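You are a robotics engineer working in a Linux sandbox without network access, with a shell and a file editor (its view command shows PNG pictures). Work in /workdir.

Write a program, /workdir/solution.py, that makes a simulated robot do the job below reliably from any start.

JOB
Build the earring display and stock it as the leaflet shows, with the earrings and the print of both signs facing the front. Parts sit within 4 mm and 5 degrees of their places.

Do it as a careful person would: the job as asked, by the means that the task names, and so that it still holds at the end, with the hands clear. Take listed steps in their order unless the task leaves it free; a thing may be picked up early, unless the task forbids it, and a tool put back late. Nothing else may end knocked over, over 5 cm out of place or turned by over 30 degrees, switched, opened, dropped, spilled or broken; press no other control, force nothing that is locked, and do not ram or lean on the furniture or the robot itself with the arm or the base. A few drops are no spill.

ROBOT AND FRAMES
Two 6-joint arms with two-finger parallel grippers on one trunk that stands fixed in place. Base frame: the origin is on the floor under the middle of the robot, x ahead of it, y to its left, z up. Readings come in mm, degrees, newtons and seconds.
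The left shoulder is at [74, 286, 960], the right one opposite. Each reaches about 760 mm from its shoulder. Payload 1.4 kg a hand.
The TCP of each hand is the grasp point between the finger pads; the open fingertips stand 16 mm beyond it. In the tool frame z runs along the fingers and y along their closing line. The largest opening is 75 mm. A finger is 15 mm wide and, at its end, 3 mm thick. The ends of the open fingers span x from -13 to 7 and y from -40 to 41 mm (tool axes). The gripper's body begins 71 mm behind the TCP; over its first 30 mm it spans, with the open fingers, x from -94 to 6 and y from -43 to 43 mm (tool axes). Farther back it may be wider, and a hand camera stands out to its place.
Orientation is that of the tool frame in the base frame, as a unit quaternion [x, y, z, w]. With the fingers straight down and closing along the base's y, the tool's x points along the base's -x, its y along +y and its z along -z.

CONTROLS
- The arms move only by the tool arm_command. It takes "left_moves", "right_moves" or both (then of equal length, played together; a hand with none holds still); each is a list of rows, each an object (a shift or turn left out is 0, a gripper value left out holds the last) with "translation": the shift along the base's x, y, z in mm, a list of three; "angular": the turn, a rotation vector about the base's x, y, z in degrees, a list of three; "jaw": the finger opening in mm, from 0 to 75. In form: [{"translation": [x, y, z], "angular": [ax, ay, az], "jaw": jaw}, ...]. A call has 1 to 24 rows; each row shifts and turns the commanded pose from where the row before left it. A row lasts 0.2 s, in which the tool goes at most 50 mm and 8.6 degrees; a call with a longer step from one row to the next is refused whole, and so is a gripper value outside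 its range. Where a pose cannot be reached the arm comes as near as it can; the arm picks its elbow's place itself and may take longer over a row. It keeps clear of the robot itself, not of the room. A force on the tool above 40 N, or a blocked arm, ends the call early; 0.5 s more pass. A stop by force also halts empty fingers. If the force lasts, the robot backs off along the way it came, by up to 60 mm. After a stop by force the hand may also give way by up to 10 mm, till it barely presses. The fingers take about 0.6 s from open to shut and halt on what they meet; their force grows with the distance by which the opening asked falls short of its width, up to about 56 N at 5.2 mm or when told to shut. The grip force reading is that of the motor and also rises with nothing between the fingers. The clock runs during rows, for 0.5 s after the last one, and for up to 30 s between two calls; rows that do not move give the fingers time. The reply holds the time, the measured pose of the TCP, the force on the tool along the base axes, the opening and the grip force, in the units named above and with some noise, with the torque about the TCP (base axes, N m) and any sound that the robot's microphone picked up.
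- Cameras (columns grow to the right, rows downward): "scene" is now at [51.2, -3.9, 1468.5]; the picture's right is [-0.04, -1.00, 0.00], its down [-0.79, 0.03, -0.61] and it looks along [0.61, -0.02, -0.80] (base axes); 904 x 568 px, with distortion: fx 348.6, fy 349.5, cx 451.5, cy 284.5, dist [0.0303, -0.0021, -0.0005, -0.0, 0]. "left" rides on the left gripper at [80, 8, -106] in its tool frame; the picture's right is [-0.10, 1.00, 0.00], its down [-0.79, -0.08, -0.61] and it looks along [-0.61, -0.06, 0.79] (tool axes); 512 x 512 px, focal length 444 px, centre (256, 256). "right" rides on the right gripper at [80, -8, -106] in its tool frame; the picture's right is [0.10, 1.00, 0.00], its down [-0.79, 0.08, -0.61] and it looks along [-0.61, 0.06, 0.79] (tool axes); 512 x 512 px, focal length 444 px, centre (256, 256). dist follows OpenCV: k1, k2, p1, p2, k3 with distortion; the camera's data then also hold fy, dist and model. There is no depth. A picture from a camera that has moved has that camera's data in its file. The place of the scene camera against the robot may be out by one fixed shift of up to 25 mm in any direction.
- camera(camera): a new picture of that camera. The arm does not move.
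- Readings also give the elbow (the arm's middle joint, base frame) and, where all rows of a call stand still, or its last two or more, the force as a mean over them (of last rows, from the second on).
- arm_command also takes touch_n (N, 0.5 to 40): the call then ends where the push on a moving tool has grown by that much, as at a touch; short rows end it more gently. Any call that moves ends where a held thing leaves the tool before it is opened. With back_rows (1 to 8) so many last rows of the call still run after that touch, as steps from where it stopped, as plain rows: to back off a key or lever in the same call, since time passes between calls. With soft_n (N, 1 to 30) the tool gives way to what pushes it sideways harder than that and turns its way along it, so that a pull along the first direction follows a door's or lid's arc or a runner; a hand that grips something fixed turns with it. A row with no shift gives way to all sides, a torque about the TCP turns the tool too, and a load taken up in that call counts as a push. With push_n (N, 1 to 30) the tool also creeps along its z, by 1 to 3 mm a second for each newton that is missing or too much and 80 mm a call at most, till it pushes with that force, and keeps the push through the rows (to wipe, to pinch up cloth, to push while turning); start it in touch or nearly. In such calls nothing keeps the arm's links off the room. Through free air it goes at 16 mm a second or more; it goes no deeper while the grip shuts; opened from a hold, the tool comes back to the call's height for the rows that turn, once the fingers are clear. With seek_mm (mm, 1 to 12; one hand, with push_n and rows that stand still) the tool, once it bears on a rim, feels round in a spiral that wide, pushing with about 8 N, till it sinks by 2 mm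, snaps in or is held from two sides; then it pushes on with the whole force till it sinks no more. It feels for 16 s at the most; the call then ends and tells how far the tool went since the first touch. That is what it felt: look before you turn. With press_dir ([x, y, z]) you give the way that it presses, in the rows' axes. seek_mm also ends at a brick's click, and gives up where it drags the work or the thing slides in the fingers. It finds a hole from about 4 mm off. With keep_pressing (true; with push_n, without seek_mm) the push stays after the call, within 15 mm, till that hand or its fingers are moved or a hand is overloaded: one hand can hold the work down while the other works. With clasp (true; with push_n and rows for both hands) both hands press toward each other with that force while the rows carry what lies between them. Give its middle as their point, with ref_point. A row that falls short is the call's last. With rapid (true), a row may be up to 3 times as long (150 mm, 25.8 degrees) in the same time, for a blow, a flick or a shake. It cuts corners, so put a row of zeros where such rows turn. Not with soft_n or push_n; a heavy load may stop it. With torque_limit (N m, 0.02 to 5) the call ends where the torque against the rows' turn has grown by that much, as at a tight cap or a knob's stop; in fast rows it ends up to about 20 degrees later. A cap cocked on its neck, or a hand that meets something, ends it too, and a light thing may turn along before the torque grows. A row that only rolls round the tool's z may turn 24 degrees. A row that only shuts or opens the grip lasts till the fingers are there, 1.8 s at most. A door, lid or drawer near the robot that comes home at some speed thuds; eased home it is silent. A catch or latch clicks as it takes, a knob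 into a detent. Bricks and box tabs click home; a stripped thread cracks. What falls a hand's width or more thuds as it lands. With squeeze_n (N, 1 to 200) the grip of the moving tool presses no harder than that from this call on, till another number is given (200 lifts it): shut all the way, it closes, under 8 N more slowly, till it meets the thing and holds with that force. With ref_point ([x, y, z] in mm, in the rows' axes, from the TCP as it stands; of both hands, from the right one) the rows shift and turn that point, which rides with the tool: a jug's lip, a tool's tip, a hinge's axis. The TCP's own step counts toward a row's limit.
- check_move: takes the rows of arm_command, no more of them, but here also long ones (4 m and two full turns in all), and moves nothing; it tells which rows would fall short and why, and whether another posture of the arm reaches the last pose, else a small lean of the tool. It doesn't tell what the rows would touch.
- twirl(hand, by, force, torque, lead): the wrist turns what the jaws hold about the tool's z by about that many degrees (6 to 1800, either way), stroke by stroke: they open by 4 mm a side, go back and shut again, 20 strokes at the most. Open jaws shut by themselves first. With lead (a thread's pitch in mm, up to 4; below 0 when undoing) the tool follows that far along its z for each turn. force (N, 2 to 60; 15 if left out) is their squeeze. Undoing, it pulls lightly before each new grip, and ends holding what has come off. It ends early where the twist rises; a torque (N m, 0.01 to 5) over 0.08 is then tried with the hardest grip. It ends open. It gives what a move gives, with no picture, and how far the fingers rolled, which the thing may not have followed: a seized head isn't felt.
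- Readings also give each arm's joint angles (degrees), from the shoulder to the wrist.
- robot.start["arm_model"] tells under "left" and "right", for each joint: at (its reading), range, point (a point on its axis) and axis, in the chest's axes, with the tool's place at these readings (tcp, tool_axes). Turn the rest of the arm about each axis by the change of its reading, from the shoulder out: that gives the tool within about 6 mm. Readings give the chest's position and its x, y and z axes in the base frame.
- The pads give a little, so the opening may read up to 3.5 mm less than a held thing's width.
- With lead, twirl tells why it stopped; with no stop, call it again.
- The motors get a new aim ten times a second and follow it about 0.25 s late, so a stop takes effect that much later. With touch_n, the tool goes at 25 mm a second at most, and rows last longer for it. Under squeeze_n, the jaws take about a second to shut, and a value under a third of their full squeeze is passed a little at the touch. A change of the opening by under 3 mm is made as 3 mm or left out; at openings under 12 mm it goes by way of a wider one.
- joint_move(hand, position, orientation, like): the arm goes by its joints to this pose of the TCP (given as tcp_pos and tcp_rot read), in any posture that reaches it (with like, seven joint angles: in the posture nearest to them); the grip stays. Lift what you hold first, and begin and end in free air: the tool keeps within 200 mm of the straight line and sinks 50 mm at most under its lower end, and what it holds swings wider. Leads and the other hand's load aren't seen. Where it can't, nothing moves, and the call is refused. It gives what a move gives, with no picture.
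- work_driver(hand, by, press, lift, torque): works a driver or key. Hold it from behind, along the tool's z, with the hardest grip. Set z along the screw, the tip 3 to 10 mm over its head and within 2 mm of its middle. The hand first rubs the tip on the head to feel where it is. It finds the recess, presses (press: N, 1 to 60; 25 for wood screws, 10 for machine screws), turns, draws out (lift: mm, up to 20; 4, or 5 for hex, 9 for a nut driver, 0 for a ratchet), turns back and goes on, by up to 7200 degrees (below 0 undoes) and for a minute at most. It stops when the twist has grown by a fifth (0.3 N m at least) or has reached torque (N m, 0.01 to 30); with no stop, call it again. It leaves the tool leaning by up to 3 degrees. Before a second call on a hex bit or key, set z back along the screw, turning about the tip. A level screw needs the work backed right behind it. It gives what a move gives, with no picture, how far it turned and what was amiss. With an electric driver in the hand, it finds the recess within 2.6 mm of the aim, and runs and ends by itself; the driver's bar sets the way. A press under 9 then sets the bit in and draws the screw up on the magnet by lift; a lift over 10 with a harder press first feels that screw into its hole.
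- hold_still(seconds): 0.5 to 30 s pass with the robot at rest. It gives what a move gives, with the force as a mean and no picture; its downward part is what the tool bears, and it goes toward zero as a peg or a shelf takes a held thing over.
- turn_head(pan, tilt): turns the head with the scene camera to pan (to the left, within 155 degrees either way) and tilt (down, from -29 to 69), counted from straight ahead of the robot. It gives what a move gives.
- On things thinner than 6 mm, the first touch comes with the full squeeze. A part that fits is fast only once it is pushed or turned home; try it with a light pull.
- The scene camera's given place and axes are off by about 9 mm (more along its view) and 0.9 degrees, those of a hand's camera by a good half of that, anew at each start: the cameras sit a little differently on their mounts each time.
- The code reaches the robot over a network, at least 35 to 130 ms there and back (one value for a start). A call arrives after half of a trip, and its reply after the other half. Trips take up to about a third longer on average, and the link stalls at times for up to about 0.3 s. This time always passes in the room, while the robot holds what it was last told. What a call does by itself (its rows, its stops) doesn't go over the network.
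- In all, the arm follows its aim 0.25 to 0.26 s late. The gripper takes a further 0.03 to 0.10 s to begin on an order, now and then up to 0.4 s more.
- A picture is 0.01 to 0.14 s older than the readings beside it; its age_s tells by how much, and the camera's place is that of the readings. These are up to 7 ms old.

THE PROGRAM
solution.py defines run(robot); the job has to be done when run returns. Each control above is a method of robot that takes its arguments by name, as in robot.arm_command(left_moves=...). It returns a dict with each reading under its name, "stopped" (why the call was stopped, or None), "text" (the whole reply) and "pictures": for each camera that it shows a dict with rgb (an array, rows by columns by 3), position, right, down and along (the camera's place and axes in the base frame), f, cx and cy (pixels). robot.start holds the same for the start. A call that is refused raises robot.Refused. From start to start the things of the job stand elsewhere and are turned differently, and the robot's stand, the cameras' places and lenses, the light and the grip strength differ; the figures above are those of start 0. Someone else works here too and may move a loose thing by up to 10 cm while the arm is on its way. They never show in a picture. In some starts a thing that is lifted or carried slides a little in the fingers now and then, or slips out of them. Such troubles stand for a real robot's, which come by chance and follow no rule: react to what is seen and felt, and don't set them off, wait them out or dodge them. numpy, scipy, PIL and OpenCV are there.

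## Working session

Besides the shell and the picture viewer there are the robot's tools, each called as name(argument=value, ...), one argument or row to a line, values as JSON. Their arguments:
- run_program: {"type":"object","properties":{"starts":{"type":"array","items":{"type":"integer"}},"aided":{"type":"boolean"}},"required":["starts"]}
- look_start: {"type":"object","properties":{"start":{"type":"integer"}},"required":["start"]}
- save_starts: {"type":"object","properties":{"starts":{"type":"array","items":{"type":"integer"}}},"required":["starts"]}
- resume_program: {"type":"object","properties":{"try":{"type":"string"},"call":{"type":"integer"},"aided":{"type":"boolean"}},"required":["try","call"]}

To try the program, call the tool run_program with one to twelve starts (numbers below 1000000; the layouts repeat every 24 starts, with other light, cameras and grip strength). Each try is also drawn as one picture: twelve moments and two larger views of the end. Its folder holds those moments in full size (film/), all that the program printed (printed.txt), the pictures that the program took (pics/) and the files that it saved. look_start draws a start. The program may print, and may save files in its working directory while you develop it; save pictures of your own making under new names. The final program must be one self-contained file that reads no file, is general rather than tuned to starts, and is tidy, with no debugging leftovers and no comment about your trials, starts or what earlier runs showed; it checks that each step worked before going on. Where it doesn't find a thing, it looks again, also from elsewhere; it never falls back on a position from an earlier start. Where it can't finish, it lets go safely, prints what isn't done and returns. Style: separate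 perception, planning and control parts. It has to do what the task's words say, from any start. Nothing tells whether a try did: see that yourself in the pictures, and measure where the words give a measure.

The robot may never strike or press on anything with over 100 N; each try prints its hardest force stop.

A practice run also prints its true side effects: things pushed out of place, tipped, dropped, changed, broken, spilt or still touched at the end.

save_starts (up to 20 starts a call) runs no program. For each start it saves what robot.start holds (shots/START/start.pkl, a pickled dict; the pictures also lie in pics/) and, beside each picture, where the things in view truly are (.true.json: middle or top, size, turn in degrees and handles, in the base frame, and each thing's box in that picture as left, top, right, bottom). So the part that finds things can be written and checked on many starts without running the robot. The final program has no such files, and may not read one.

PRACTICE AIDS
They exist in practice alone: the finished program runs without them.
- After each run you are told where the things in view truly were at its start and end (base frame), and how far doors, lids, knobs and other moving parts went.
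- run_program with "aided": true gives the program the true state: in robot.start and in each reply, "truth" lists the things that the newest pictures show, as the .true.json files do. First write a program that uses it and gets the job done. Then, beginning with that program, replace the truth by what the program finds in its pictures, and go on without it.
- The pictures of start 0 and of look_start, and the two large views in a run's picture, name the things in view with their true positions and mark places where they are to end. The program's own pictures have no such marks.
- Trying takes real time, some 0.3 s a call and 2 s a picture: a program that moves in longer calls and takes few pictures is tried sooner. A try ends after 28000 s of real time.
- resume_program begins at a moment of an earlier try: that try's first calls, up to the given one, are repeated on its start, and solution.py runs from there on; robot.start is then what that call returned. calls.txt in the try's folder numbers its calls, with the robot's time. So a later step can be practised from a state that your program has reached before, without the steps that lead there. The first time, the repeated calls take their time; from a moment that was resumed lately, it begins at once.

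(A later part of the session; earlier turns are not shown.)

```bash
cd /workdir/dev; cat src/f_planning.py src/f_seats.py src/g_control.py
```

```text
# ======================================================================================
# Planning: clearance, routes, viewpoints and grips
# ======================================================================================

FAR = 45.
ROBOT_BODY = Shape([((-300, -450, 0), (150, 450, 895)), ((-100, -60, 0), (90, 60, 1600))], [])


def surroundings(belief):
    """Keep-out boxes around the patch of table that the job's things take up."""
    points = np.vstack([carry(belief.world(name), corners(*SHAPES[kind_of(name)].bounds.T)) for name in belief.things()])
    (_, right, _), (back, left, _) = points.min(0), points.max(0)
    top = belief.world('table')[2, 3]
    return Shape([((back + 25, -2000, 0), (2000, 2000, 2000)), ((290, -2000, 0), (2000, right - 105, 1300)),
                  ((330, left + 45, 0), (2000, 2000, top + 90))], [])


class Space:
    """Everything that one arm, and what it holds, could run into."""

    def __init__(self, belief, hand, fence, ignore=(), alone=False):
        self.belief, self.hand = belief, hand
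        held = belief.riders(hand)
        self.load = np.vstack([np.zeros((0, 3))] + [carry(belief.relative(name, hand), SHAPES[kind_of(name)].points[::3])
                                                    for name in held if name not in ignore])
        self.solids = [(SHAPES[kind_of(name)], inverse(belief.world(name)))
                       for name in belief.things() if name not in held and name not in ignore]
        self.solids += [(fence, np.eye(4)), (ROBOT_BODY, np.eye(4))]
        self.top = belief.world('table')[2, 3]
        self.balls, self.radii = np.zeros((0, 3)), np.zeros(0)
        if not alone:
            self.avoid_other_arm(belief.true_joints(OTHER[hand]))

    @staticmethod
    def of_one(belief, hand, name):
        space = Space(belief, hand, ROBOT_BODY, alone=True)
        space.solids = [(SHAPES[kind_of(name)], inverse(belief.world(name)))]
        return space

    def avoid_other_arm(self, q):
        other = OTHER[self.hand]
        balls, radii = arm_cloud(other, q, self.belief.opening[other])
        keep = (radii > 0) | (np.arange(len(radii)) % 7 == 0)
        self.balls, self.radii = np.vstack([self.balls, balls[keep]]), np.r_[self.radii, radii[keep] + 14]

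    def cloud(self, postures, opening):
        points, radii = arm_cloud(self.hand, postures, opening)
        return (np.concatenate([carry(tool_pose(self.hand, postures), self.load), points], 1),
                np.r_[np.zeros(len(self.load)), radii])

    def room_to_other_arm(self, postures, opening):
        points, radii = self.cloud(postures, opening)
        keep = (radii > 0) | (np.arange(len(radii)) % 5 == 0)
        apart = cdist(points[:, keep].reshape(-1, 3), self.balls) - self.radii
        return (apart.min(1, initial=FAR + 60).reshape(len(postures), -1) - radii[keep]).min(1)

    def clearance(self, postures, opening):
        """The least distance to anything, up to FAR, for each posture."""
        points, radii = self.cloud(postures, opening)
        every, every_radius = points.reshape(-1, 3), np.tile(radii, len(postures))
        room = np.minimum(every[:, 2] - self.top - every_radius + 4 * (every_radius == 0), FAR)
        for shape, to_shape in self.solids:
            local = carry(to_shape, every)
            near = (np.abs(local - shape.middle) - shape.size / 2).max(1) - every_radius < room
            if shape is ROBOT_BODY:
                near &= np.tile(np.arange(len(radii)) < len(radii) - 4, len(postures))
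            room[near] = np.minimum(room[near], shape.distance(local[near]) - every_radius[near])
        room = room.reshape(len(postures), -1).min(1)
        return np.minimum(room, self.room_to_other_arm(postures, opening)) if len(self.balls) else room

    def slack(self, postures):
        return joint_slack(self.belief.as_read(self.hand, postures))


JOINT_COST = np.array([8, 8, 7, 4, 3, 2.])


def travel(q0, q1):
    """Roughly how far the hand goes between two postures."""
    return length((q1 - q0) * JOINT_COST)


def route(space, start, goal, opening):
    """Postures to go through, by straight moves of the joints, from start to goal."""
    ends = np.array([start, goal])
    end_room, end_places = space.clearance(ends, opening), tool_pose(space.hand, ends)[:, :3, 3]
    for margin in (28, 18, 9):
        def free(a, b):
            postures = np.linspace(a, b, int(travel(a, b) / 14) + 2)
            away = cdist(tool_pose(space.hand, postures)[:, :3, 3], end_places)
            needed = np.minimum(margin, (end_room - 2 + .25 * (away - 8).clip(0)).min(1))
            return all((space.clearance(postures[k::4], opening) > needed[k::4]).all() for k in range(min(4, len(postures))))

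        path = [start, goal] if free(start, goal) else detour(space, start, goal, free)
        if path:
            k = 0
            while k < len(path) - 2:
                if free(path[k], path[k + 2]):
                    del path[k + 1]
                else:
                    k += 1
            return path[1:]
    raise Setback(f'no free way for the {space.hand} arm')


def detour(space, start, goal, free):
    """Grows a tree of free moves from each end, mostly upward and back, until the two meet."""
    trees = [[start]], [[goal]]
    for attempt in range(120):
        tree, other_tree = trees[attempt % 2], trees[1 - attempt % 2]
        branch = tree[0 if attempt < 16 else RANDOM.integers(len(tree))]
        lift = pose(RANDOM.normal((-25, 0, 55), 10 + min(attempt, 45)))
        q = joints_for(space.hand, lift @ tool_pose(space.hand, branch[-1]))
        q[3:] += RANDOM.normal(0, min(attempt / 2, 18), 3)
        q[2] = max(q[2], JOINT_LOW[2] + 6)
        if space.slack(q) < 1 or not free(branch[-1], q):
            continue
        tree.append(branch + [q])
        for other in sorted(other_tree, key=lambda path: travel(path[-1], q))[:2] + other_tree[-1:]:
            if free(q, other[-1]):
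                path = tree[-1] + other[::-1]
                return path[::-1] if attempt % 2 else path
    return None


def viewpoints(space, target, opening, near=170, far=380):
    """Free postures from which the hand's camera has the target in the open part of its picture."""
    count = 6000
    heading, down = RANDOM.uniform(-130, 130, count), RANDOM.uniform(8, 80, count)
    angles = np.c_[heading, down + 90, RANDOM.normal(90, 22, count)]
    aside = np.c_[RANDOM.normal(8, 6, count), RANDOM.normal(0, 6, count)]
    sight = Rotation.from_euler('ZYZ', angles, degrees=True)
    cameras = np.tile(np.eye(4), (count, 1, 1))
    cameras[:, :3, :3] = (sight * Rotation.from_euler('XY', -aside, degrees=True)).as_matrix()
    cameras[:, :3, 3] = target - sight.apply(Z) * RANDOM.uniform(near, far, (count, 1))
    postures = joints_for(space.hand, cameras @ inverse(space.belief.local[f'{space.hand} camera']))
    postures = postures[(space.slack(postures) > 5) & (np.abs(postures[:, 4]) < 70)][:260]
    return postures[space.clearance(postures, opening) > 24] if len(postures) else postures


def foresee(belief, hand, q, names):
    """The belief as sure as it would be after a picture from this posture, and how many dots that would show."""
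    belief = belief.copy()
    belief.set_joints(hand, belief.as_read(hand, q))
    spots = dots_of_things(belief, [View(belief, hand)], names)
    information = spots.by_state.T * (.35 * spots.weight) @ spots.by_state
    belief.cov = np.linalg.solve(np.eye(len(information)) + belief.cov @ information, belief.cov)
    return belief, len(spots.weight)


def doubt_after(belief, hand, q, names, concern):
    belief, count = foresee(belief, hand, q, names)
    rows = concern(belief)
    return np.sqrt(np.trace(rows @ belief.cov @ rows.T)) * (1 + 40 / (10 + count))


def ranked_views(space, target, names, concern, **distances):
    """Postures for a look at the named things, the most telling first."""
    belief, hand = space.belief, space.hand
    postures = viewpoints(space, target, belief.opening[hand], **distances)[:60]
    here = belief.true_joints(hand)
    return sorted(postures, key=lambda q: doubt_after(belief, hand, q, names, concern) * (1 + travel(here, q) / 5000))


def pinch(point, tilt, across, flip):
    """Tool pose that pinches a plate along 'across', leaning in its plane, with the lowest fingertip corner at point."""
    along = np.cross(across, Z)
    z = np.sin(tilt * RAD) * along - np.cos(tilt * RAD) * Z
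    y = flip * across
    return pose(point - TIP * z + 6 * abs(np.sin(tilt * RAD)) * Z, np.c_[np.cross(y, z), y, z])


def grips_for(kind):
    """Tool poses in the part's own axes, each with a cost, and the thickness between the fingers."""
    shape = SHAPES[kind]
    if kind == 'side':
        grips = [(pinch(np.array([0, y, z]), -tilt, X, -1), np.hypot(y - 28, z - 55) / 25 + abs(tilt - 40) / 25)
                 for tilt in (20, 30, 40, 50, 60, 70) for y, z in ((35, 75), (25, 55), (10, 52), (-5, 48), (-12, 36))]
        return grips, shape.size[0]
    bite, offsets, reach = {'card': (14, (0, -8, 8), 8), 'price': (14, (0, -8, 8), 8),
                            'header': (20, (0, -20, 20, -40, 40, -60, 60), 25),
                            'shelf': (10, (0, -15, 15, -30, 30, -45, 45), 20)}[kind]
    grips = [(pinch(np.array([x, 0, shape.size[2] - bite]), tilt, Y, flip), abs(x) / reach + abs(tilt) / 15)
             for x in offsets for tilt in range(-48, 49, 8) for flip in (1, -1)]
    return grips, shape.size[1]
# ======================================================================================
# Planning: where each part belongs and how it goes in
# ======================================================================================

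class Seat:
    """A part's place, given by where its two lower ends come to rest in what holds it.

    The seat's axes: x along the part, y across it, z up.  Nothing is chamfered, so the part goes in
    aslant: the end called 'end' (-1 or 1 along x) comes first, with the other one higher by 'rise'.
    """

    def __init__(self, name, ends, depth, rise):
        self.name, self.kind, self.ends, self.depth, self.rise = name, kind_of(name), ends, depth, rise
        self.holders = list(dict.fromkeys(holder for holder, _ in ends))
        self.bridges = len(self.holders) == 2
        self.half = SIDE_X if self.bridges else SHAPES[self.kind].size[:2].max() / 2
        self.axes = turn(Z, 90 if self.kind == 'side' else 0)
        self.parent = 'base' if self.bridges else self.holders[0]
        self.roll = {'shelf': -4, 'header': 3}.get(self.kind, 0)
        self.end = 1

    def frame(self, belief):
        a, b = (carry(belief.world(holder), np.array(point)) for holder, point in self.ends)
        x = (b - a) / length(b - a)
        y = np.cross(Z, x) / length(np.cross(Z, x))
        return pose((a + b) / 2, np.c_[x, y, np.cross(x, y)])

    def part(self, belief):
        """The part's pose in the seat's axes."""
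        return inverse(self.frame(belief)) @ belief.world(self.name) @ self.axes

    def placed(self, belief, part=np.eye(4)):
        """The part's pose in the room, from its pose in the seat's axes."""
        return self.frame(belief) @ part @ self.axes.T

    def tip(self, end):
        return X * self.half * end

    def miss(self, belief, end):
        """How far one end of the part is from its place."""
        holder, point = self.ends[end > 0]
        way = carry(belief.world(self.name) @ self.axes, self.tip(end)) - carry(belief.world(holder), np.array(point))
        return way @ self.frame(belief)[:3, :3]

    def home(self, belief, end):
        """Where one end of the part belongs, in the seat's axes; leaning holders shift it a little."""
        holder, point = self.ends[end > 0]
        return carry(inverse(self.frame(belief)) @ belief.world(holder), np.array(point)) - self.tip(end)

    def slanted(self, end, place, other_y, other_z, roll=0):
        """A pose in the seat's axes, given the shift of one end and the other end's y and z."""
        yaw, pitch = np.degrees(end * (place[1:] - np.array([other_y, other_z])) / 2 / self.half)
        return pose(place + self.tip(end)) @ turn(Z, yaw) @ turn(Y, -pitch) @ turn(X, roll) @ pose(-self.tip(end))

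    def landing(self, end):
        """Where an end is set down: off its place to the side from which an edge of it catches."""
        return {'shelf': np.array([2.2 * end, 2.2, 0]), 'header': 1.5 * Y}.get(self.kind, -X * end * 7.)

    def approach(self, height):
        place = self.landing(self.end) + Z * (self.depth + height)
        return self.slanted(self.end, place, place[1], place[2] + self.rise, self.roll)

    def concern(self, belief):
        """How the two ends' misses change with the state."""
        return np.vstack([(transfer(self.axes @ pose(self.tip(end))) @ belief.sensitivity(self.name, holder))[:3]
                          * [[1 if self.kind == 'shelf' else .6], [1], [.7]] for end, (holder, _) in zip((-1, 1), self.ends)])


def slot_seat(name, holder, x, y, rise):
    kind = kind_of(name)
    along = (Y if kind == 'side' else X) * SHAPES[kind].size[:2].max() / 2
    middle = np.array([x, y, SHAPES[kind_of(holder)].size[2] - SLOT_DEPTH[kind]])
    return Seat(name, [(holder, middle - along), (holder, middle + along)], SLOT_DEPTH[kind], rise)


def side_seat(name, way):
    return slot_seat(name, 'base', way * SIDE_X, SIDE_Y, 18)


def shelf_seat(name, sides, level):
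    return Seat(name, [(side, (0, TENON_Y[level], STEP_TOP[level])) for side in sides], TENON_HEIGHT, 20)


def card_seat(name, shelf, way):
    return slot_seat(name, shelf, way * CARD_X, 0, 11)


def price_seat():
    return slot_seat('price', 'base', 0, PRICE_Y, 12)


def header_seat(sides):
    return Seat('header', [(side, (0, NOTCH_Y, NOTCH_FLOOR)) for side in sides], POST_TOP - NOTCH_FLOOR, 14)
# ======================================================================================
# Control: the arms
# ======================================================================================

JOINT_STIFFNESS = np.array([80, 80, 80, 20, 10, 10.]) * 1000 * RAD
FRICTION_LEAD = np.array([.3, .75, .55, .45, .3, .35])
WEIGHT_LEAD = np.array([0, -.35, .1, .05, 0, 0])


class Arm:
    """One soft arm.  Each joint trails its aim by a dead band, which is learnt and led."""

    def __init__(self, rig, hand):
        self.rig, self.hand, self.belief = rig, hand, rig.belief
        self.command = rig.tool_reading[hand]
        self.lead = {way: WEIGHT_LEAD + way * FRICTION_LEAD for way in (1, -1)}
        self.way, self.turning_point = np.zeros(6), self.belief.read[hand]
        self.jaw = WIDE_OPEN

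    @property
    def joints(self):
        return self.belief.true_joints(self.hand)

    @property
    def frame(self):
        """The tool's pose by the joint model alone; goals for the tool are given in these terms."""
        return tool_pose(self.hand, self.joints)

    @property
    def opening(self):
        return self.belief.opening[self.hand]

    def posture_for(self, tool):
        return joints_for(self.hand, tool @ inverse(self.belief.local[self.hand]))

    def aims(self, postures, lead):
        """Motor aims that bring the joints through these true postures."""
        middle, half = (self.lead[1] + self.lead[-1]) / 2, (self.lead[1] - self.lead[-1]) / 2
        aims = []
        for wanted in self.belief.as_read(self.hand, np.array(postures)):
            turned = np.abs(wanted - self.turning_point) > .08
            self.way = np.where(turned, np.sign(wanted - self.turning_point), self.way)
            self.turning_point = np.where(turned, wanted - .07 * self.way, self.turning_point)
            aims.append(wanted + middle + self.way * lead * (half + BACKLASH))
        return np.array(aims)

    def wind_up(self, forces, point):
        """How far the aims have to lie beyond the joints for the tool to exert forces at a point."""
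        return np.array(forces) @ leverage(self.hand, self.joints, point)[:, :3].T / JOINT_STIFFNESS

    def rows(self, aims):
        rows = []
        for target in tool_pose(self.hand, np.clip(aims, JOINT_LOW - (1, 1, 7, 1, 1, 1), JOINT_HIGH + 1)):
            way = target[:3, 3] - self.command[:3, 3]
            angle = Rotation.from_matrix(target[:3, :3] @ self.command[:3, :3].T).as_rotvec(degrees=True)
            parts = int(max(length(way) / 49, length(angle) / 8.5)) + 1
            rows += [{'translation': (way / parts).tolist(), 'angular': (angle / parts).tolist()}] * parts
            self.command = target
        return rows

    def move(self, postures, free=True):
        before = self.belief.read[self.hand]
        self.rig.run({self.hand: self.rows(self.aims(postures, 1))})
        if free:
            self.learn_lead(before)

    def bear(self, tools, forces, point):
        """Moves through tool poses in touch with something, exerting forces at a point."""
        aims = self.aims(self.posture_for(np.array(tools)), 1) + self.wind_up(forces, point)
        self.rig.run({self.hand: self.rows(aims)})
        self.belief.strain(self.hand, point)

    def learn_lead(self, before):
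        q = self.belief.read[self.hand]
        trail = joints_for(self.hand, self.command) - q
        for way in (1, -1):
            surprise = np.clip(trail - self.lead[way], -.8, .8)
            telling = (self.way == way) & ((way * (q - before) > .15) | (way * surprise > 0))
            self.lead[way] = self.lead[way] + .6 * surprise * telling
            self.lead[-way] = self.lead[-way] + .25 * surprise * telling * (way * (q - before) > .15)
        middle = (self.lead[1] + self.lead[-1]) / 2
        half = np.clip((self.lead[1] - self.lead[-1]) / 2, .1, 2 * FRICTION_LEAD)
        self.lead = {1: middle + half, -1: middle - half}

    def follow(self, path, pace=38.):
        """Goes through the postures of a route, easing into each."""
        postures, q = [], self.joints
        for goal in path:
            places = tool_pose(self.hand, np.linspace(q, goal, 9))
            steps = [gap(a, b) for a, b in zip(places, places[1:])]
            count = int(8 * max(max(length(s[:3]) / pace, length(s[3:]) / (pace / 5.4)) for s in steps)) + 1
            share = np.r_[.4, np.ones(count - 1), .45, .15].cumsum()
            postures += [q + (goal - q) * s for s in share / share[-1]]
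            q = goal
        self.move(postures)

    def glide(self, tool, pace=6., **how):
        """Moves the tool in a straight line."""
        here = self.belief.world(self.hand)
        change = gap(here, tool)
        steps = int(max(length(change[:3]) / pace, length(change[3:]) / (pace / 3))) + 1
        self.move(self.posture_for(between(here, tool, steps)), **how)

    def settle(self, tool, point, allowed, tries=6):
        """Closes in on a tool pose until the error at a point is within what is allowed, in that point's axes."""
        for attempt in range(tries + 1):
            now = self.belief.world(self.hand)
            held = inverse(tool) @ point
            error = gap(now @ held, point) / allowed
            if np.abs(error).max() < 1 or attempt == tries:
                return np.abs(error).max()
            J = transfer(self.belief.local[self.hand] @ held) @ jacobian(self.hand, self.joints) / np.c_[allowed]
            wanted = error - np.clip(error, -.3, .3) * (np.abs(error) < .6)
            step = np.linalg.solve(J.T @ J + np.eye(6) * .6, J.T @ wanted)
            self.turning_point = self.belief.read[self.hand]
            self.move([self.joints + step])

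    def relax(self):
        """Takes the motors' pull off whatever the hand touches."""
        self.rig.run({self.hand: self.rows(self.aims([self.joints], 0))})
        self.way, self.turning_point = np.zeros(6), self.belief.read[self.hand]

    def set_jaw(self, jaw, squeeze=200):
        self.jaw = jaw
        self.rig.run({self.hand: [{'jaw': float(jaw)}]}, squeeze_n=squeeze)

    def start_over(self):
        """After a stop the command is not known, so it is set anew."""
        T = self.rig.tool_reading[self.hand]
        self.command, self.way, self.turning_point = T, np.zeros(6), self.belief.read[self.hand]


class Rig:
    """The link to the robot: sends rows, takes in readings and pictures."""

    def __init__(self, robot):
        self.robot, self.belief = robot, Belief()
        self.tool_reading, self.force, self.grip_force = {}, {}, {}
        self.take(robot.start)
        self.arms = {hand: Arm(self, hand) for hand in HANDS}

    def take(self, reply):
        for hand in HANDS:
            angles, sign = reply[f'{hand}_joint angles'], SIGN[hand]
            q = np.array([-sign * angles[0], angles[1], angles[3], angles[4], sign * (angles[5] - 90), -sign * angles[6]])
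            T = pose(reply[f'{hand}_tcp_pos'], Rotation.from_quat(reply[f'{hand}_tcp_rot']).as_matrix())
            # The tool's place is read more finely than the joints.
            q = q + np.linalg.pinv(jacobian(hand, q)[:3], 1e-2) @ gap(tool_pose(hand, q), T)[:3]
            self.belief.set_joints(hand, q)
            self.belief.opening[hand] = reply[f'{hand}_opening']
            self.tool_reading[hand], self.force[hand] = T, np.array(reply[f'{hand}_force'])
            self.grip_force[hand] = reply[f'{hand}_gripper_force']

    def run(self, rows, **options):
        count = max(map(len, rows.values()))
        rows = {hand: some + [{}] * (count - len(some)) for hand, some in rows.items()}
        for first in range(0, count, 24):
            reply = self.robot.arm_command(**{f'{hand}_moves': some[first:first + 24] for hand, some in rows.items()},
                                           **options)
            self.take(reply)
            if reply['stopped']:
                for hand in rows:
                    self.arms[hand].start_over()
                raise Setback(f"stopped: {reply['stopped']}")

    def view(self, hand):
        return View(self.belief, hand, self.robot.camera(camera=hand)['pictures'][hand]['rgb'])
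```

```bash
cd /workdir/dev; cat src/h_skills.py; echo -------; cat rec.py e8.py dv.py rf.py lay.py
```

```text
# ======================================================================================
# Control: looking, picking and fitting
# ======================================================================================

PARKED = {'left': np.array([52, -9, 107, 72, 0, 0.]), 'right': np.array([-22, -18, 112, 76, 0, 0.])}
JAW_PLAY = 16.
STAND_OFF = 32.


class Hands:
    """The two arms at work: one handles a part while the other one's camera watches."""

    def __init__(self, rig, fence):
        self.rig, self.belief, self.arms, self.fence = rig, rig.belief, rig.arms, fence

    def space(self, hand, **options):
        return Space(self.belief, hand, self.fence, **options)

    def park(self, hand):
        arm = self.arms[hand]
        if travel(arm.joints, PARKED[hand]) > 40:
            arm.follow(route(self.space(hand), arm.joints, PARKED[hand], arm.opening))

    def go(self, hand, q):
        """Takes an arm to a posture; the other arm makes way if need be."""
        arm = self.arms[hand]
        if self.space(hand).room_to_other_arm(q[None], arm.opening)[0] < 25:
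            self.park(OTHER[hand])
        try:
            path = route(self.space(hand), arm.joints, q, arm.opening)
        except Setback:
            self.park(OTHER[hand])
            path = route(self.space(hand), arm.joints, q, arm.opening)
        arm.follow(path)

    def family(self, name):
        """The thing that stands on the table or is in a hand, with all that rides on it."""
        while self.belief.parent[name] not in ('table', *HANDS):
            name = self.belief.parent[name]
        return [name] + self.belief.riders(name)

    def look(self, hand, *subjects):
        """Corrects the belief by a picture, if that shows the subjects about where they are expected."""
        names = list(dict.fromkeys(name for subject in subjects for name in self.family(subject)))
        view = self.rig.view(hand)
        fit = best_fit(self.belief, view, names, {hand, *subjects})
        good = fit.share() > .35 and all(fit.share(name) > .25 for name in subjects if fit.expected.get(name, 0) > 20)
        self.note(view, fit, subjects, good)
        if good:
            self.belief.adopt(fit.belief)
        return good

    def note(self, *args):
        pass

    def choose_grip(self, name, goals, hands):
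        """The hand and grip that suit best both where the thing is and at the goal poses."""
        grips, thickness = grips_for(kind_of(name))
        poses, costs = np.array([grip for grip, _ in grips]), np.array([cost for _, cost in grips])
        back, here = shift(z=-STAND_OFF), self.belief.world(name)
        choices = []
        for hand in hands:
            arm, cost = self.arms[hand], costs.copy()
            stages = [(here @ poses, JAW_PLAY), (here @ poses @ back, JAW_PLAY), (shift(z=35) @ here @ poses, 0),
                      *[(goal @ poses, 0) for goal in goals], (goals[-1] @ poses @ back, JAW_PLAY)]
            space = self.space(hand, alone=True, ignore=[name])
            own = Space.of_one(self.belief, hand, name)
            for k, (tools, play) in enumerate(stages):
                postures = arm.posture_for(tools)
                slack = space.slack(postures)
                cost += np.where(slack > 2, 2 / slack.clip(2), np.inf)
                able = np.isfinite(cost)
                if able.any():
                    room = space.clearance(postures[able], thickness + play)
                    if k < 2:
                        room = np.minimum(room, own.clearance(postures[able], thickness + play))
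                    cost[able] += np.where(room > 3.5, 3 / room.clip(3.5), np.inf)
            choices.append((cost.min(), hand, poses[cost.argmin()]))
        return min(choices, key=lambda choice: choice[0])

    def pick(self, name, hand, grip):
        arm, belief = self.arms[hand], self.belief
        thickness = grips_for(kind_of(name))[1]
        arm.set_jaw(thickness + JAW_PLAY)
        self.go(hand, arm.posture_for(belief.world(name) @ grip @ shift(z=-STAND_OFF)))
        belief.loosen(self.family(name)[0], lying(2, .8))
        for stand_off in (STAND_OFF - 8, 0):
            if not self.look(hand, name):
                raise Setback(f'the {name} is not where it was')
            tool = belief.world(name) @ grip @ shift(z=-stand_off)
            arm.glide(tool)
            arm.settle(tool, tool @ shift(z=8), np.array([1.5, 1.2, 1.2, 1, 1, 1]), 3)
        self.look(hand, name)
        arm.set_jaw(0)
        self.say('closed', arm.opening, self.rig.grip_force[hand], gap(grip, belief.relative(hand, name)))
        self.take_in_hand(name, hand)
        arm.relax()
        arm.glide(shift(z=30) @ belief.world(hand), 5, free=False)
        if not self.look(hand, name):
            raise Setback(f'the {name} is not in the hand')
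        self.say('held', arm.opening, gap(grip, belief.relative(hand, name)))

    def take_in_hand(self, name, hand):
        """The closing pads have centred the thing and turned it parallel to themselves."""
        belief = self.belief
        across = X if kind_of(name) == 'side' else Y
        local = belief.relative(name, hand)
        normal = local[:3, :3] @ across
        local = turn(np.cross(normal, Y) * np.sign(normal[1]), 1 / RAD) @ local
        local = shift(y=-local[1, 3]) @ local
        belief.put(name, hand, local, np.zeros(6))
        belief.loosen(name, np.r_[1.2 - .9 * across, .5 + .7 * across], inverse(local)[:3, 3])

    def watch(self, hand, seat, tools):
        """Brings the other hand's camera to where it tells most about the part over its seat."""
        watcher, postures = self.arms[OTHER[hand]], self.arms[hand].posture_for(np.array(tools))
        names = [seat.name] + self.family('base')
        later = self.belief.copy()
        later.set_joints(hand, later.as_read(hand, postures[-1]))
        later.strain(hand, later.world(seat.name)[:3, 3])
        unsettle_display(later, 1.5)
        later = foresee(later, hand, postures[-1], names)[0]
        space = Space(later, watcher.hand, self.fence)
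        for q in postures[:-1]:
            space.avoid_other_arm(q)
        for q in ranked_views(space, seat.frame(later)[:3, 3] + Z * seat.depth, names, seat.concern)[:4]:
            try:
                return watcher.follow(route(self.space(watcher.hand), watcher.joints, q, watcher.opening))
            except Setback:
                pass
        raise Setback(f'no view of the place for the {seat.name}')

    def let_go(self, name, hand, parent):
        arm, belief = self.arms[hand], self.belief
        arm.relax()
        belief.hand_over(name, parent)
        arm.set_jaw(grips_for(kind_of(name))[1] + JAW_PLAY)
        arm.glide(belief.world(hand) @ shift(z=-STAND_OFF), free=False)

    def install(self, seat):
        """Fetches a part and puts it in its seat."""
        choices = []
        for seat.end in (-1, 1):
            goals = [seat.placed(self.belief, part) for part in (seat.approach(25), seat.approach(-4), np.eye(4))]
            choices.append((*self.choose_grip(seat.name, goals, HANDS), seat.end))
        cost, hand, grip, seat.end = min(choices, key=lambda choice: choice[0])
        if not np.isfinite(cost):
            raise Setback(f'no grip on the {seat.name} is in reach')
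        self.say('INSTALL', seat.name, hand, cost, seat.end, grip[:3, 3], grip[:3, 2])
        self.pick(seat.name, hand, grip)
        Fitting(self, hand, seat).run()


SHIFTINESS = {'base': lying(.15, .05), 'side': [.15, .3, .05, .05, .5, .1], 'shelf': [.4, .4, .1, .2, .05, .15],
              'card': [.2, .1, .05, .7, .05, .1], 'price': [.1, .1, .05, .3, .05, .1], 'header': [.5, .3, .1, .5, .05, .1]}


def unsettle_display(belief, sway):
    """Allows for the play of the display's parts, and for its frame swaying sideways by so many degrees."""
    together = {}
    for name in ['base'] + belief.riders('base'):
        belief.loosen(name, SHIFTINESS[kind_of(name)])
        if kind_of(name) == 'side':
            together[name] = np.r_[0, 0, 0, Y * sway]
            belief.loosen(name, together[name] / 3)
        elif kind_of(name) in ('shelf', 'header'):
            together[name] = np.r_[X * sway * RAD * belief.local[name][2, 3], 0, 0, 0]
    belief.loosen_together(together)


PRESS = 2.5
LEAN_LIMIT = .085


class Fitting:
    """Feels a held part into its seat, one end after the other, under the eyes of both hands' cameras."""

    def __init__(self, hands, hand, seat):
        self.hands, self.belief, self.hand, self.arm, self.seat = hands, hands.belief, hand, hands.arms[hand], seat
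        self.force = np.zeros(3)

    def tool_for(self, part):
        return self.seat.placed(self.belief, part) @ inverse(self.belief.local[self.seat.name])

    def miss(self, end):
        return self.seat.miss(self.belief, end)

    def caught(self, end):
        return self.miss(end)[2] < self.seat.depth - 2.5 and abs(self.miss(end)[1]) < 2.5

    def seated(self):
        return max(self.miss(end)[2] for end in (-1, 1)) < 2.5

    def inspect(self, tag='', sway=1.5):
        seat, belief = self.seat, self.belief
        unsettle_display(belief, sway if seat.bridges or seat.kind == 'card' else 0)
        belief.loosen(seat.name, np.full(6, .08), inverse(belief.local[seat.name])[:3, 3])
        seen = [self.hands.look(camera, seat.name, *seat.holders) for camera in (self.hand, OTHER[self.hand])]
        self.hands.say('   ', tag, self.miss(seat.end), self.miss(-seat.end), gap(np.eye(4), seat.part(belief))[3:], 'lean', np.array(
            [gap(np.eye(4), belief.local[n])[4] for n in belief.riders('base') if kind_of(n) == 'side']))
        if not any(seen):
            raise Setback(f'the {seat.name} is not seen over its place')

    def steer(self, tag, end, *stages):
        """Takes the part through stages of (rows, pose, force at one end), all in the seat's axes, and looks."""
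        seat, belief = self.seat, self.belief
        part, parts, forces = seat.part(belief), [], []
        for rows, next_part, next_force in stages:
            parts += list(between(part, next_part, rows))
            forces += list(np.linspace(self.force, next_force, rows + 1)[1:])
            part, self.force = next_part, next_force
        point = carry(belief.world(seat.name) @ seat.axes, seat.tip(end))
        self.arm.bear([self.tool_for(part) for part in parts], forces @ seat.frame(belief)[:3, :3].T, point)
        self.inspect(tag)

    def run(self):
        seat, hands = self.seat, self.hands
        hands.go(self.hand, self.arm.posture_for(self.tool_for(seat.approach(25))))
        hands.watch(self.hand, seat, [self.tool_for(part) for part in (seat.approach(25), np.eye(4), seat.approach(0))])
        self.inspect('high', .3)
        first, second = seat.end, -seat.end
        for attempt in range(4):
            if not self.caught(first):
                self.catch(first, lambda place: seat.slanted(first, place, place[1], place[2] + seat.rise, seat.roll))
            if seat.bridges and not self.caught(second):
                self.catch(second, lambda place: seat.slanted(second, place, 0, seat.depth / 2 - 1, seat.roll))
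            elif not self.caught(second):
                self.level()
            if self.caught(first) and self.caught(second) and not self.seated():
                self.press_home(3 + attempt)
            if self.seated():
                break
        else:
            raise Setback(f'the {seat.name} does not go home')
        if seat.bridges or seat.kind == 'card':
            self.straighten()
        hands.let_go(seat.name, self.hand, seat.parent)
        self.belief.loosen(seat.name, [.5, .5, 1, 1, 1, .3])
        unsettle_display(self.belief, 1.5)
        for camera in HANDS:
            hands.look(camera, seat.name)
        hands.say('    DONE', self.miss(seat.end), self.miss(-seat.end), gap(np.eye(4), seat.part(self.belief))[3:])

    def catch(self, end, pose_at):
        """Sets one end down by its place and sweeps it across until it drops in."""
        seat = self.seat
        feels = X + Y if seat.kind == 'shelf' else Y
        sway = LEAN_LIMIT * (seat.ends[0][1][2] + seat.depth) * X * (seat.kind == 'shelf')
        for attempt in range(5):
            def at(place, height):
                return pose_at(seat.home(self.belief, end) + place + Z * (seat.depth + height))

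            landing = seat.landing(seat.end)
            if attempt:
                self.arm.glide(self.tool_for(at(self.miss(end) * (1, 1, 0), 7)), 3, free=False)
            self.force = 0 * Z
            self.arm.glide(self.tool_for(at(landing, 7)), 4, free=end == seat.end)
            self.inspect('hover')
            self.steer('land', end, (3, at(landing, 0), 0 * Z), (3, at(landing, -1), -PRESS * Z))
            for effort in (2, 3, 3.5):
                miss = self.miss(end)
                if self.caught(end) or np.abs(miss * feels).max() > 6:
                    break
                way, goal = -np.sign(miss) * feels, miss * (1 - feels) * X
                self.steer('sweep', end, (7, at(goal + way * (1 + sway), -1), effort * way / length(way) - PRESS * Z),
                           (4, at(goal, -1), -PRESS * Z))
            if self.caught(end):
                return
        raise Setback(f'the {seat.name} does not catch')

    def level(self):
        """With one corner in the slot: sinks it, slides it to the slot's end and lowers the other corner."""
        seat, end = self.seat, self.seat.end

        def at(x, z, share):
            return seat.slanted(end, np.array([x * end, 0, z]), 0, z + share * max(seat.rise, seat.depth + 4))

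        self.steer('sink', end, (3, at(-6, 3, .9), Y - Z), (3, at(-5, 1, 1), -Y - Z), (2, at(-4, 1, 1), -Z))
        along = 2 * end * X
        self.steer('level', end, (4, at(1, 2, 1), along), (3, at(1, 1, .5), along - Z + .7 * Y),
                   (3, at(1, 0, .2), .7 * along - Z - .7 * Y), (2, at(0, 0, 0), -2 * Z))

    def press_home(self, force):
        """With both ends caught: lowers the part level, shaking it a little."""
        height = self.seat.part(self.belief)[2, 3]
        self.steer('press', 0, (3, shift(z=height * .8), 0 * Z), (3, shift(z=height * .3), X + Y - force / 2 * Z),
                   (3, shift(), -X - Y - force * Z), (2, shift(), -force * Z))

    def straighten(self):
        """Brings the display's frame upright by the part in the hand."""
        seat = self.seat
        for _ in range(3):
            off = frame_lean(self.belief) * RAD * (seat.frame(self.belief)[2, 3] - self.belief.world('base')[2, 3])
            if abs(frame_lean(self.belief)) < 1.2:
                return
            self.steer('upright', 0, (4, shift(x=-off) @ seat.part(self.belief), 0 * Z))


def frame_lean(belief):
    return np.mean([gap(np.eye(4), belief.local[name])[4] for name in belief.riders('base') if kind_of(name) == 'side'])
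-------
import base64,zlib
class Recorder:
    def __init__(s,robot,n=0): s.r=robot; s.start=robot.start; s.Refused=robot.Refused; s.log=[]; s.n=n; s.truth=robot.start.get('truth'); s.t=robot.start.get('time',0)
    def __getattr__(s,name):
        def call(**kw):
            r=getattr(s.r,name)(**kw); s.n+=1; s.t=r.get('time',s.t)
            if r.get('truth') is not None: s.truth=r['truth']
            for c,p in r.get('pictures',{}).items(): cv2.imwrite('raw%04d_%s.png'%(s.n,c),np.ascontiguousarray(p['rgb'][:,:,::-1]))
            s.log.append((s.n,name,kw,{k:({c:{a:b for a,b in p.items() if a!='rgb'} for c,p in v.items()} if k=='pictures' else v) for k,v in r.items()})); return r
        return call
    def save(s): pickle.dump(s.log,open('log.pkl','wb'))
def true_of(rob,kind): return [(t['centre'],t['yaw'],t['tilt']) for k,t in truth_list(rob.truth) if k==kind]
def fmt(a): return ' '.join(('%.2f'%x if isinstance(x,float) else np.array2string(x,precision=1,separator=',').replace(' ','') if isinstance(x,np.ndarray) else str(x)) for x in a)
def _say(self,*a): print(self.rig.robot.n,fmt(a))
def _note(self,view,fit,subjects,good):
    n=self.rig.robot.n; t='%s %.2f s%.1f %s %s'%(view.camera,fit.share(),fit.surprise,' '.join('%s=%.2f/%d'%(k,fit.share(k),fit.expected.get(k,0)) for k in subjects),'' if good else 'BAD')
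    (not good) and print(n,'  look',t); cv2.imwrite('fit%04d.jpg'%n,draw_fit(view,[fit],1.5,'%d %s'%(n,t))[:,:,::-1]); pickle.dump(dict(self.belief.__dict__,cov=self.belief.cov.astype(np.float32)),open('b%04d.pkl'%n,'wb')); pickle.dump((subjects,list(fit.expected),fit.share()),open('n%04d.pkl'%n,'wb'))
Hands.say=_say; Hands.note=_note
def checkpoint(H,**extra):
    n=H.rig.robot.n; print('checkpoint',n,'t=%.0f'%H.rig.robot.t,extra.get('step',''))
    pickle.dump(dict(n=n,belief=H.belief.__dict__,arms={h:{k:v for k,v in a.__dict__.items() if k not in('rig','belief')} for h,a in H.arms.items()},fence=np.stack([H.fence.low,H.fence.high],1),extra=extra),open('ck%04d.pkl'%n,'wb'))
RESUME=None
def restore(robot):
    d=pickle.loads(zlib.decompress(base64.b64decode(RESUME))); robot.n=d['n']; rig=Rig(robot); rig.belief.__dict__=d['belief']
    for h,a in rig.arms.items(): a.__dict__.update(d['arms'][h])
    return Hands(rig,Shape(d['fence'],[])),d['extra']
def begin(robot):
    if RESUME: return restore(robot)
    rig=Rig(robot); B=rig.belief
    for h in HANDS: rig.arms[h].follow([PARKED[h]])
    robot.turn_head(pan=0,tilt=54); robot.camera(camera='scene'); from_truth(B,robot.truth,2); H=Hands(rig,surroundings(B))
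    for h in HANDS:
        a=rig.arms[h]
        H.go(h,ranked_views(H.space(h),B.world('base')[:3,3],['base'],lambda b:b.sensitivity(h,'base'),near=300,far=380)[0])
        for j in (25,50,75):
            a.set_jaw(j); v=rig.view(h); f=Fit(B,v,lambda b:dots_of_fingers(b,v)); B.adopt(f.belief)
        v.mask=v.robot_mask(B); f=best_fit(B,v,['base']); B.adopt(f.belief); print(h,'first %.2f'%f.share(),B.offset[h],gap(MOUNT[h],B.local[h+' camera']))
        H.park(h)
    checkpoint(H); return H,{}
def run(robot):
    robot=Recorder(robot)
    try: go(robot)
    finally: robot.save()
def go(robot):
    H,ex=begin(robot); B=H.belief; sides=['side 1','side 2']
    seats=[side_seat('side 2',1),side_seat('side 1',-1)]+[shelf_seat('shelf %d'%n,sides,k) for k,n in ((0,1),(1,3),(2,2))]
    seats+=[card_seat('card 1','shelf 2',-1),card_seat('card 2','shelf 2',1),card_seat('card 5','shelf 3',-1),card_seat('card 3','shelf 3',1),card_seat('card 6','shelf 1',-1),card_seat('card 4','shelf 1',1),price_seat(),header_seat(sides)]
    for k in range(ex.get('step',0),STOP):
        H.install(seats[k]); print('    true',true_of(robot,seats[k].kind)); checkpoint(H,step=k+1)
STOP=5
# development helpers (not part of the program)
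import pickle,sys,time,os
np.set_printoptions(precision=2,suppress=True,linewidth=200)
TRUE_NAME={'display base':'base','stepped side':'side','display shelf':'shelf','header sign':'header','price sign':'price','card rest':'card rest','slotted rest':'side rest'}
def truth_list(T):
    T=T['things'] if isinstance(T,dict) else T
    return [('card' if 'earring card' in t['name'] else TRUE_NAME[t['name']],t) for t in T if 'earring card' in t['name'] or t['name'] in TRUE_NAME]
def from_truth(belief,T,noise=0,spread=(5,1.5)):
    L=truth_list(T); P=lambda t:flat(*t['centre'][:2],t['yaw']); of=lambda k:[t for a,t in L if a==k]
    nz=lambda:nudge(RANDOM.normal(0,1,6)*[1,1,0,0,0,.2]*noise)
    for t in of('base'): belief.put('base','table',P(t)@nz(),lying(*spread))
    for i,t in enumerate(of('shelf')): belief.put('shelf %d'%(i+1),'table',P(t)@nz(),lying(*spread))
    s=of('side')
    if len(s)==2: belief.put('side rest','table',flat(*np.mean([t['centre'][:2] for t in s],0),s[0]['yaw'])@nz(),lying(*spread))
    for t in of('header'):
        c=of('card'); belief.put('card rest','table',flat(*np.mean([k['centre'][:2] for k in c],0),t['yaw'])@shift(0,70.5)@nz(),lying(*spread))
    for n,r,l in SUPPLY:
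        if r in belief.parent: belief.put(n,r,l,[.3,.6,.1,.1,.6,.2] if kind_of(n)=='side' else [.6,.3,.1,1.5,.1,.4])
def draw_fit(view,fits,k=1.5,text=''):
    im=cv2.resize(view.image.clip(0,255).astype(np.uint8),None,fx=k,fy=k,interpolation=cv2.INTER_CUBIC)
    m=cv2.resize(view.mask.astype(np.uint8),im.shape[1::-1]); cv2.drawContours(im,cv2.findContours(m,cv2.RETR_LIST,cv2.CHAIN_APPROX_SIMPLE)[0],-1,(80,80,255),1)
    for f in fits:
        if not f.found: continue
        for u,t in zip(f.spots.pixels[f.spots.camera==view.camera],f.trust[f.spots.camera==view.camera]): cv2.circle(im,tuple(((u+.5)*k-.5).round().astype(int)),1,(0,255,0) if t>.3 else (255,0,0),-1 if k>1.9 else 0)
    if view.camera!='scene': im=im[::-1,::-1].copy()
    for i,t in enumerate(text.split('\n')): cv2.putText(im,t,(4,14+14*i),0,.45,(255,255,0),1)
    return im
def save_sheet(ims,cols,out='/tmp/s.png'):
    h=max(i.shape[0] for i in ims); w=max(i.shape[1] for i in ims); ims=[np.pad(i,((0,h-i.shape[0]),(0,w-i.shape[1]),(0,0))) for i in ims]; ims+=[ims[0]*0]*(-len(ims)%cols)
    cv2.imwrite(out,np.vstack([np.hstack(ims[i:i+cols]) for i in range(0,len(ims),cols)])[:,:,::-1])
from lib import *
import glob
from PIL import Image
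def load(run,n):
    B=object.__new__(Belief); B.__dict__=pickle.load(open('../runs/%s/b%04d.pkl'%(run,n),'rb'))
    f=glob.glob('../runs/%s/raw%04d_*.png'%(run,n))[0]; cam=f[:-4].split('_')[-1]
    return B,View(B,cam,np.array(Image.open(f).convert('RGB')))
if __name__=='__main__':
    B,v=load(sys.argv[1],int(sys.argv[2])); names=sys.argv[3:]; ims=[]
    print([B.spread(n,v.frame) for n in names])
    for k in (1,1,1,2,2,2,4,4):
        b=B.copy(); b.cov=b.cov*k*k; t=time.time(); f=best_fit(b,v,names); print(k,'%.2f %.1f %.2fs'%(f.share(),f.surprise,time.time()-t),[gap(B.relative(n,v.frame),f.belief.relative(n,v.frame)) for n in names]); ims.append(draw_fit(v,[f],1))
    save_sheet(ims,4)
from lib import *
LAY=pickle.load(open('layouts.pkl','rb'))
def belief_of(s):
    B=Belief()
    for h in HANDS: B.read[h]=np.array([20*SIGN[h],-10,100,70,0,0.]); B.opening[h]=75
    T=LAY[s]; from_truth(B,T)
    if 'side rest' not in B.parent:
        B.put('side rest','table',flat(740,270,-90),lying(1,1))
        for n,r,l in SUPPLY[:2]: B.put(n,r,l,np.zeros(6))
    fan=[t['centre'] for t in T if 'fan van' in t['name']]; fan=fan[0] if fan else {8:(537,-616),13:(437,-766),18:(437,-666),21:(487,-716),1:(537,-716),3:(537,-716)}[s]
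    return B,fan[0]-157,fan[1]+216
def top(B,edge,right,k=.42,extra=()):
    im=np.full((int(720*k),int(1000*k),3),255,np.uint8); px=lambda P:np.c_[(right+1000-P[:,1]-20)*k,(edge+620-P[:,0])*k].astype(np.int32)
    cv2.polylines(im,[px(np.array([[edge,right+1100],[edge,right],[1100,right]]))],False,(0,0,0),1)
    for h in HANDS: cv2.circle(im,tuple(px(ROOT[h][None])[0].tolist()),int(531*k),(200,200,255),1)
    for n,T,c in [(n,B.world(n),(0,120,0)) for n in B.things()]+list(extra):
        s=SHAPES[kind_of(n)]; P=carry(T,corners(*s.bounds.T[:2],(0,))[[0,1,3,2]]); cv2.polylines(im,[px(P)],True,c,1)
        if n=='base': cv2.polylines(im,[px(carry(T,np.array([[-26,-80,0],[26,-80,0.]])))],False,c,2)
    return im
if __name__=='__main__':
    ims=[]
    for s in range(24):
        B,e,r=belief_of(s); im=top(B,e,r); cv2.putText(im,str(s),(5,20),0,.6,(255,0,0),2); ims.append(im)
    save_sheet(ims,4)
```

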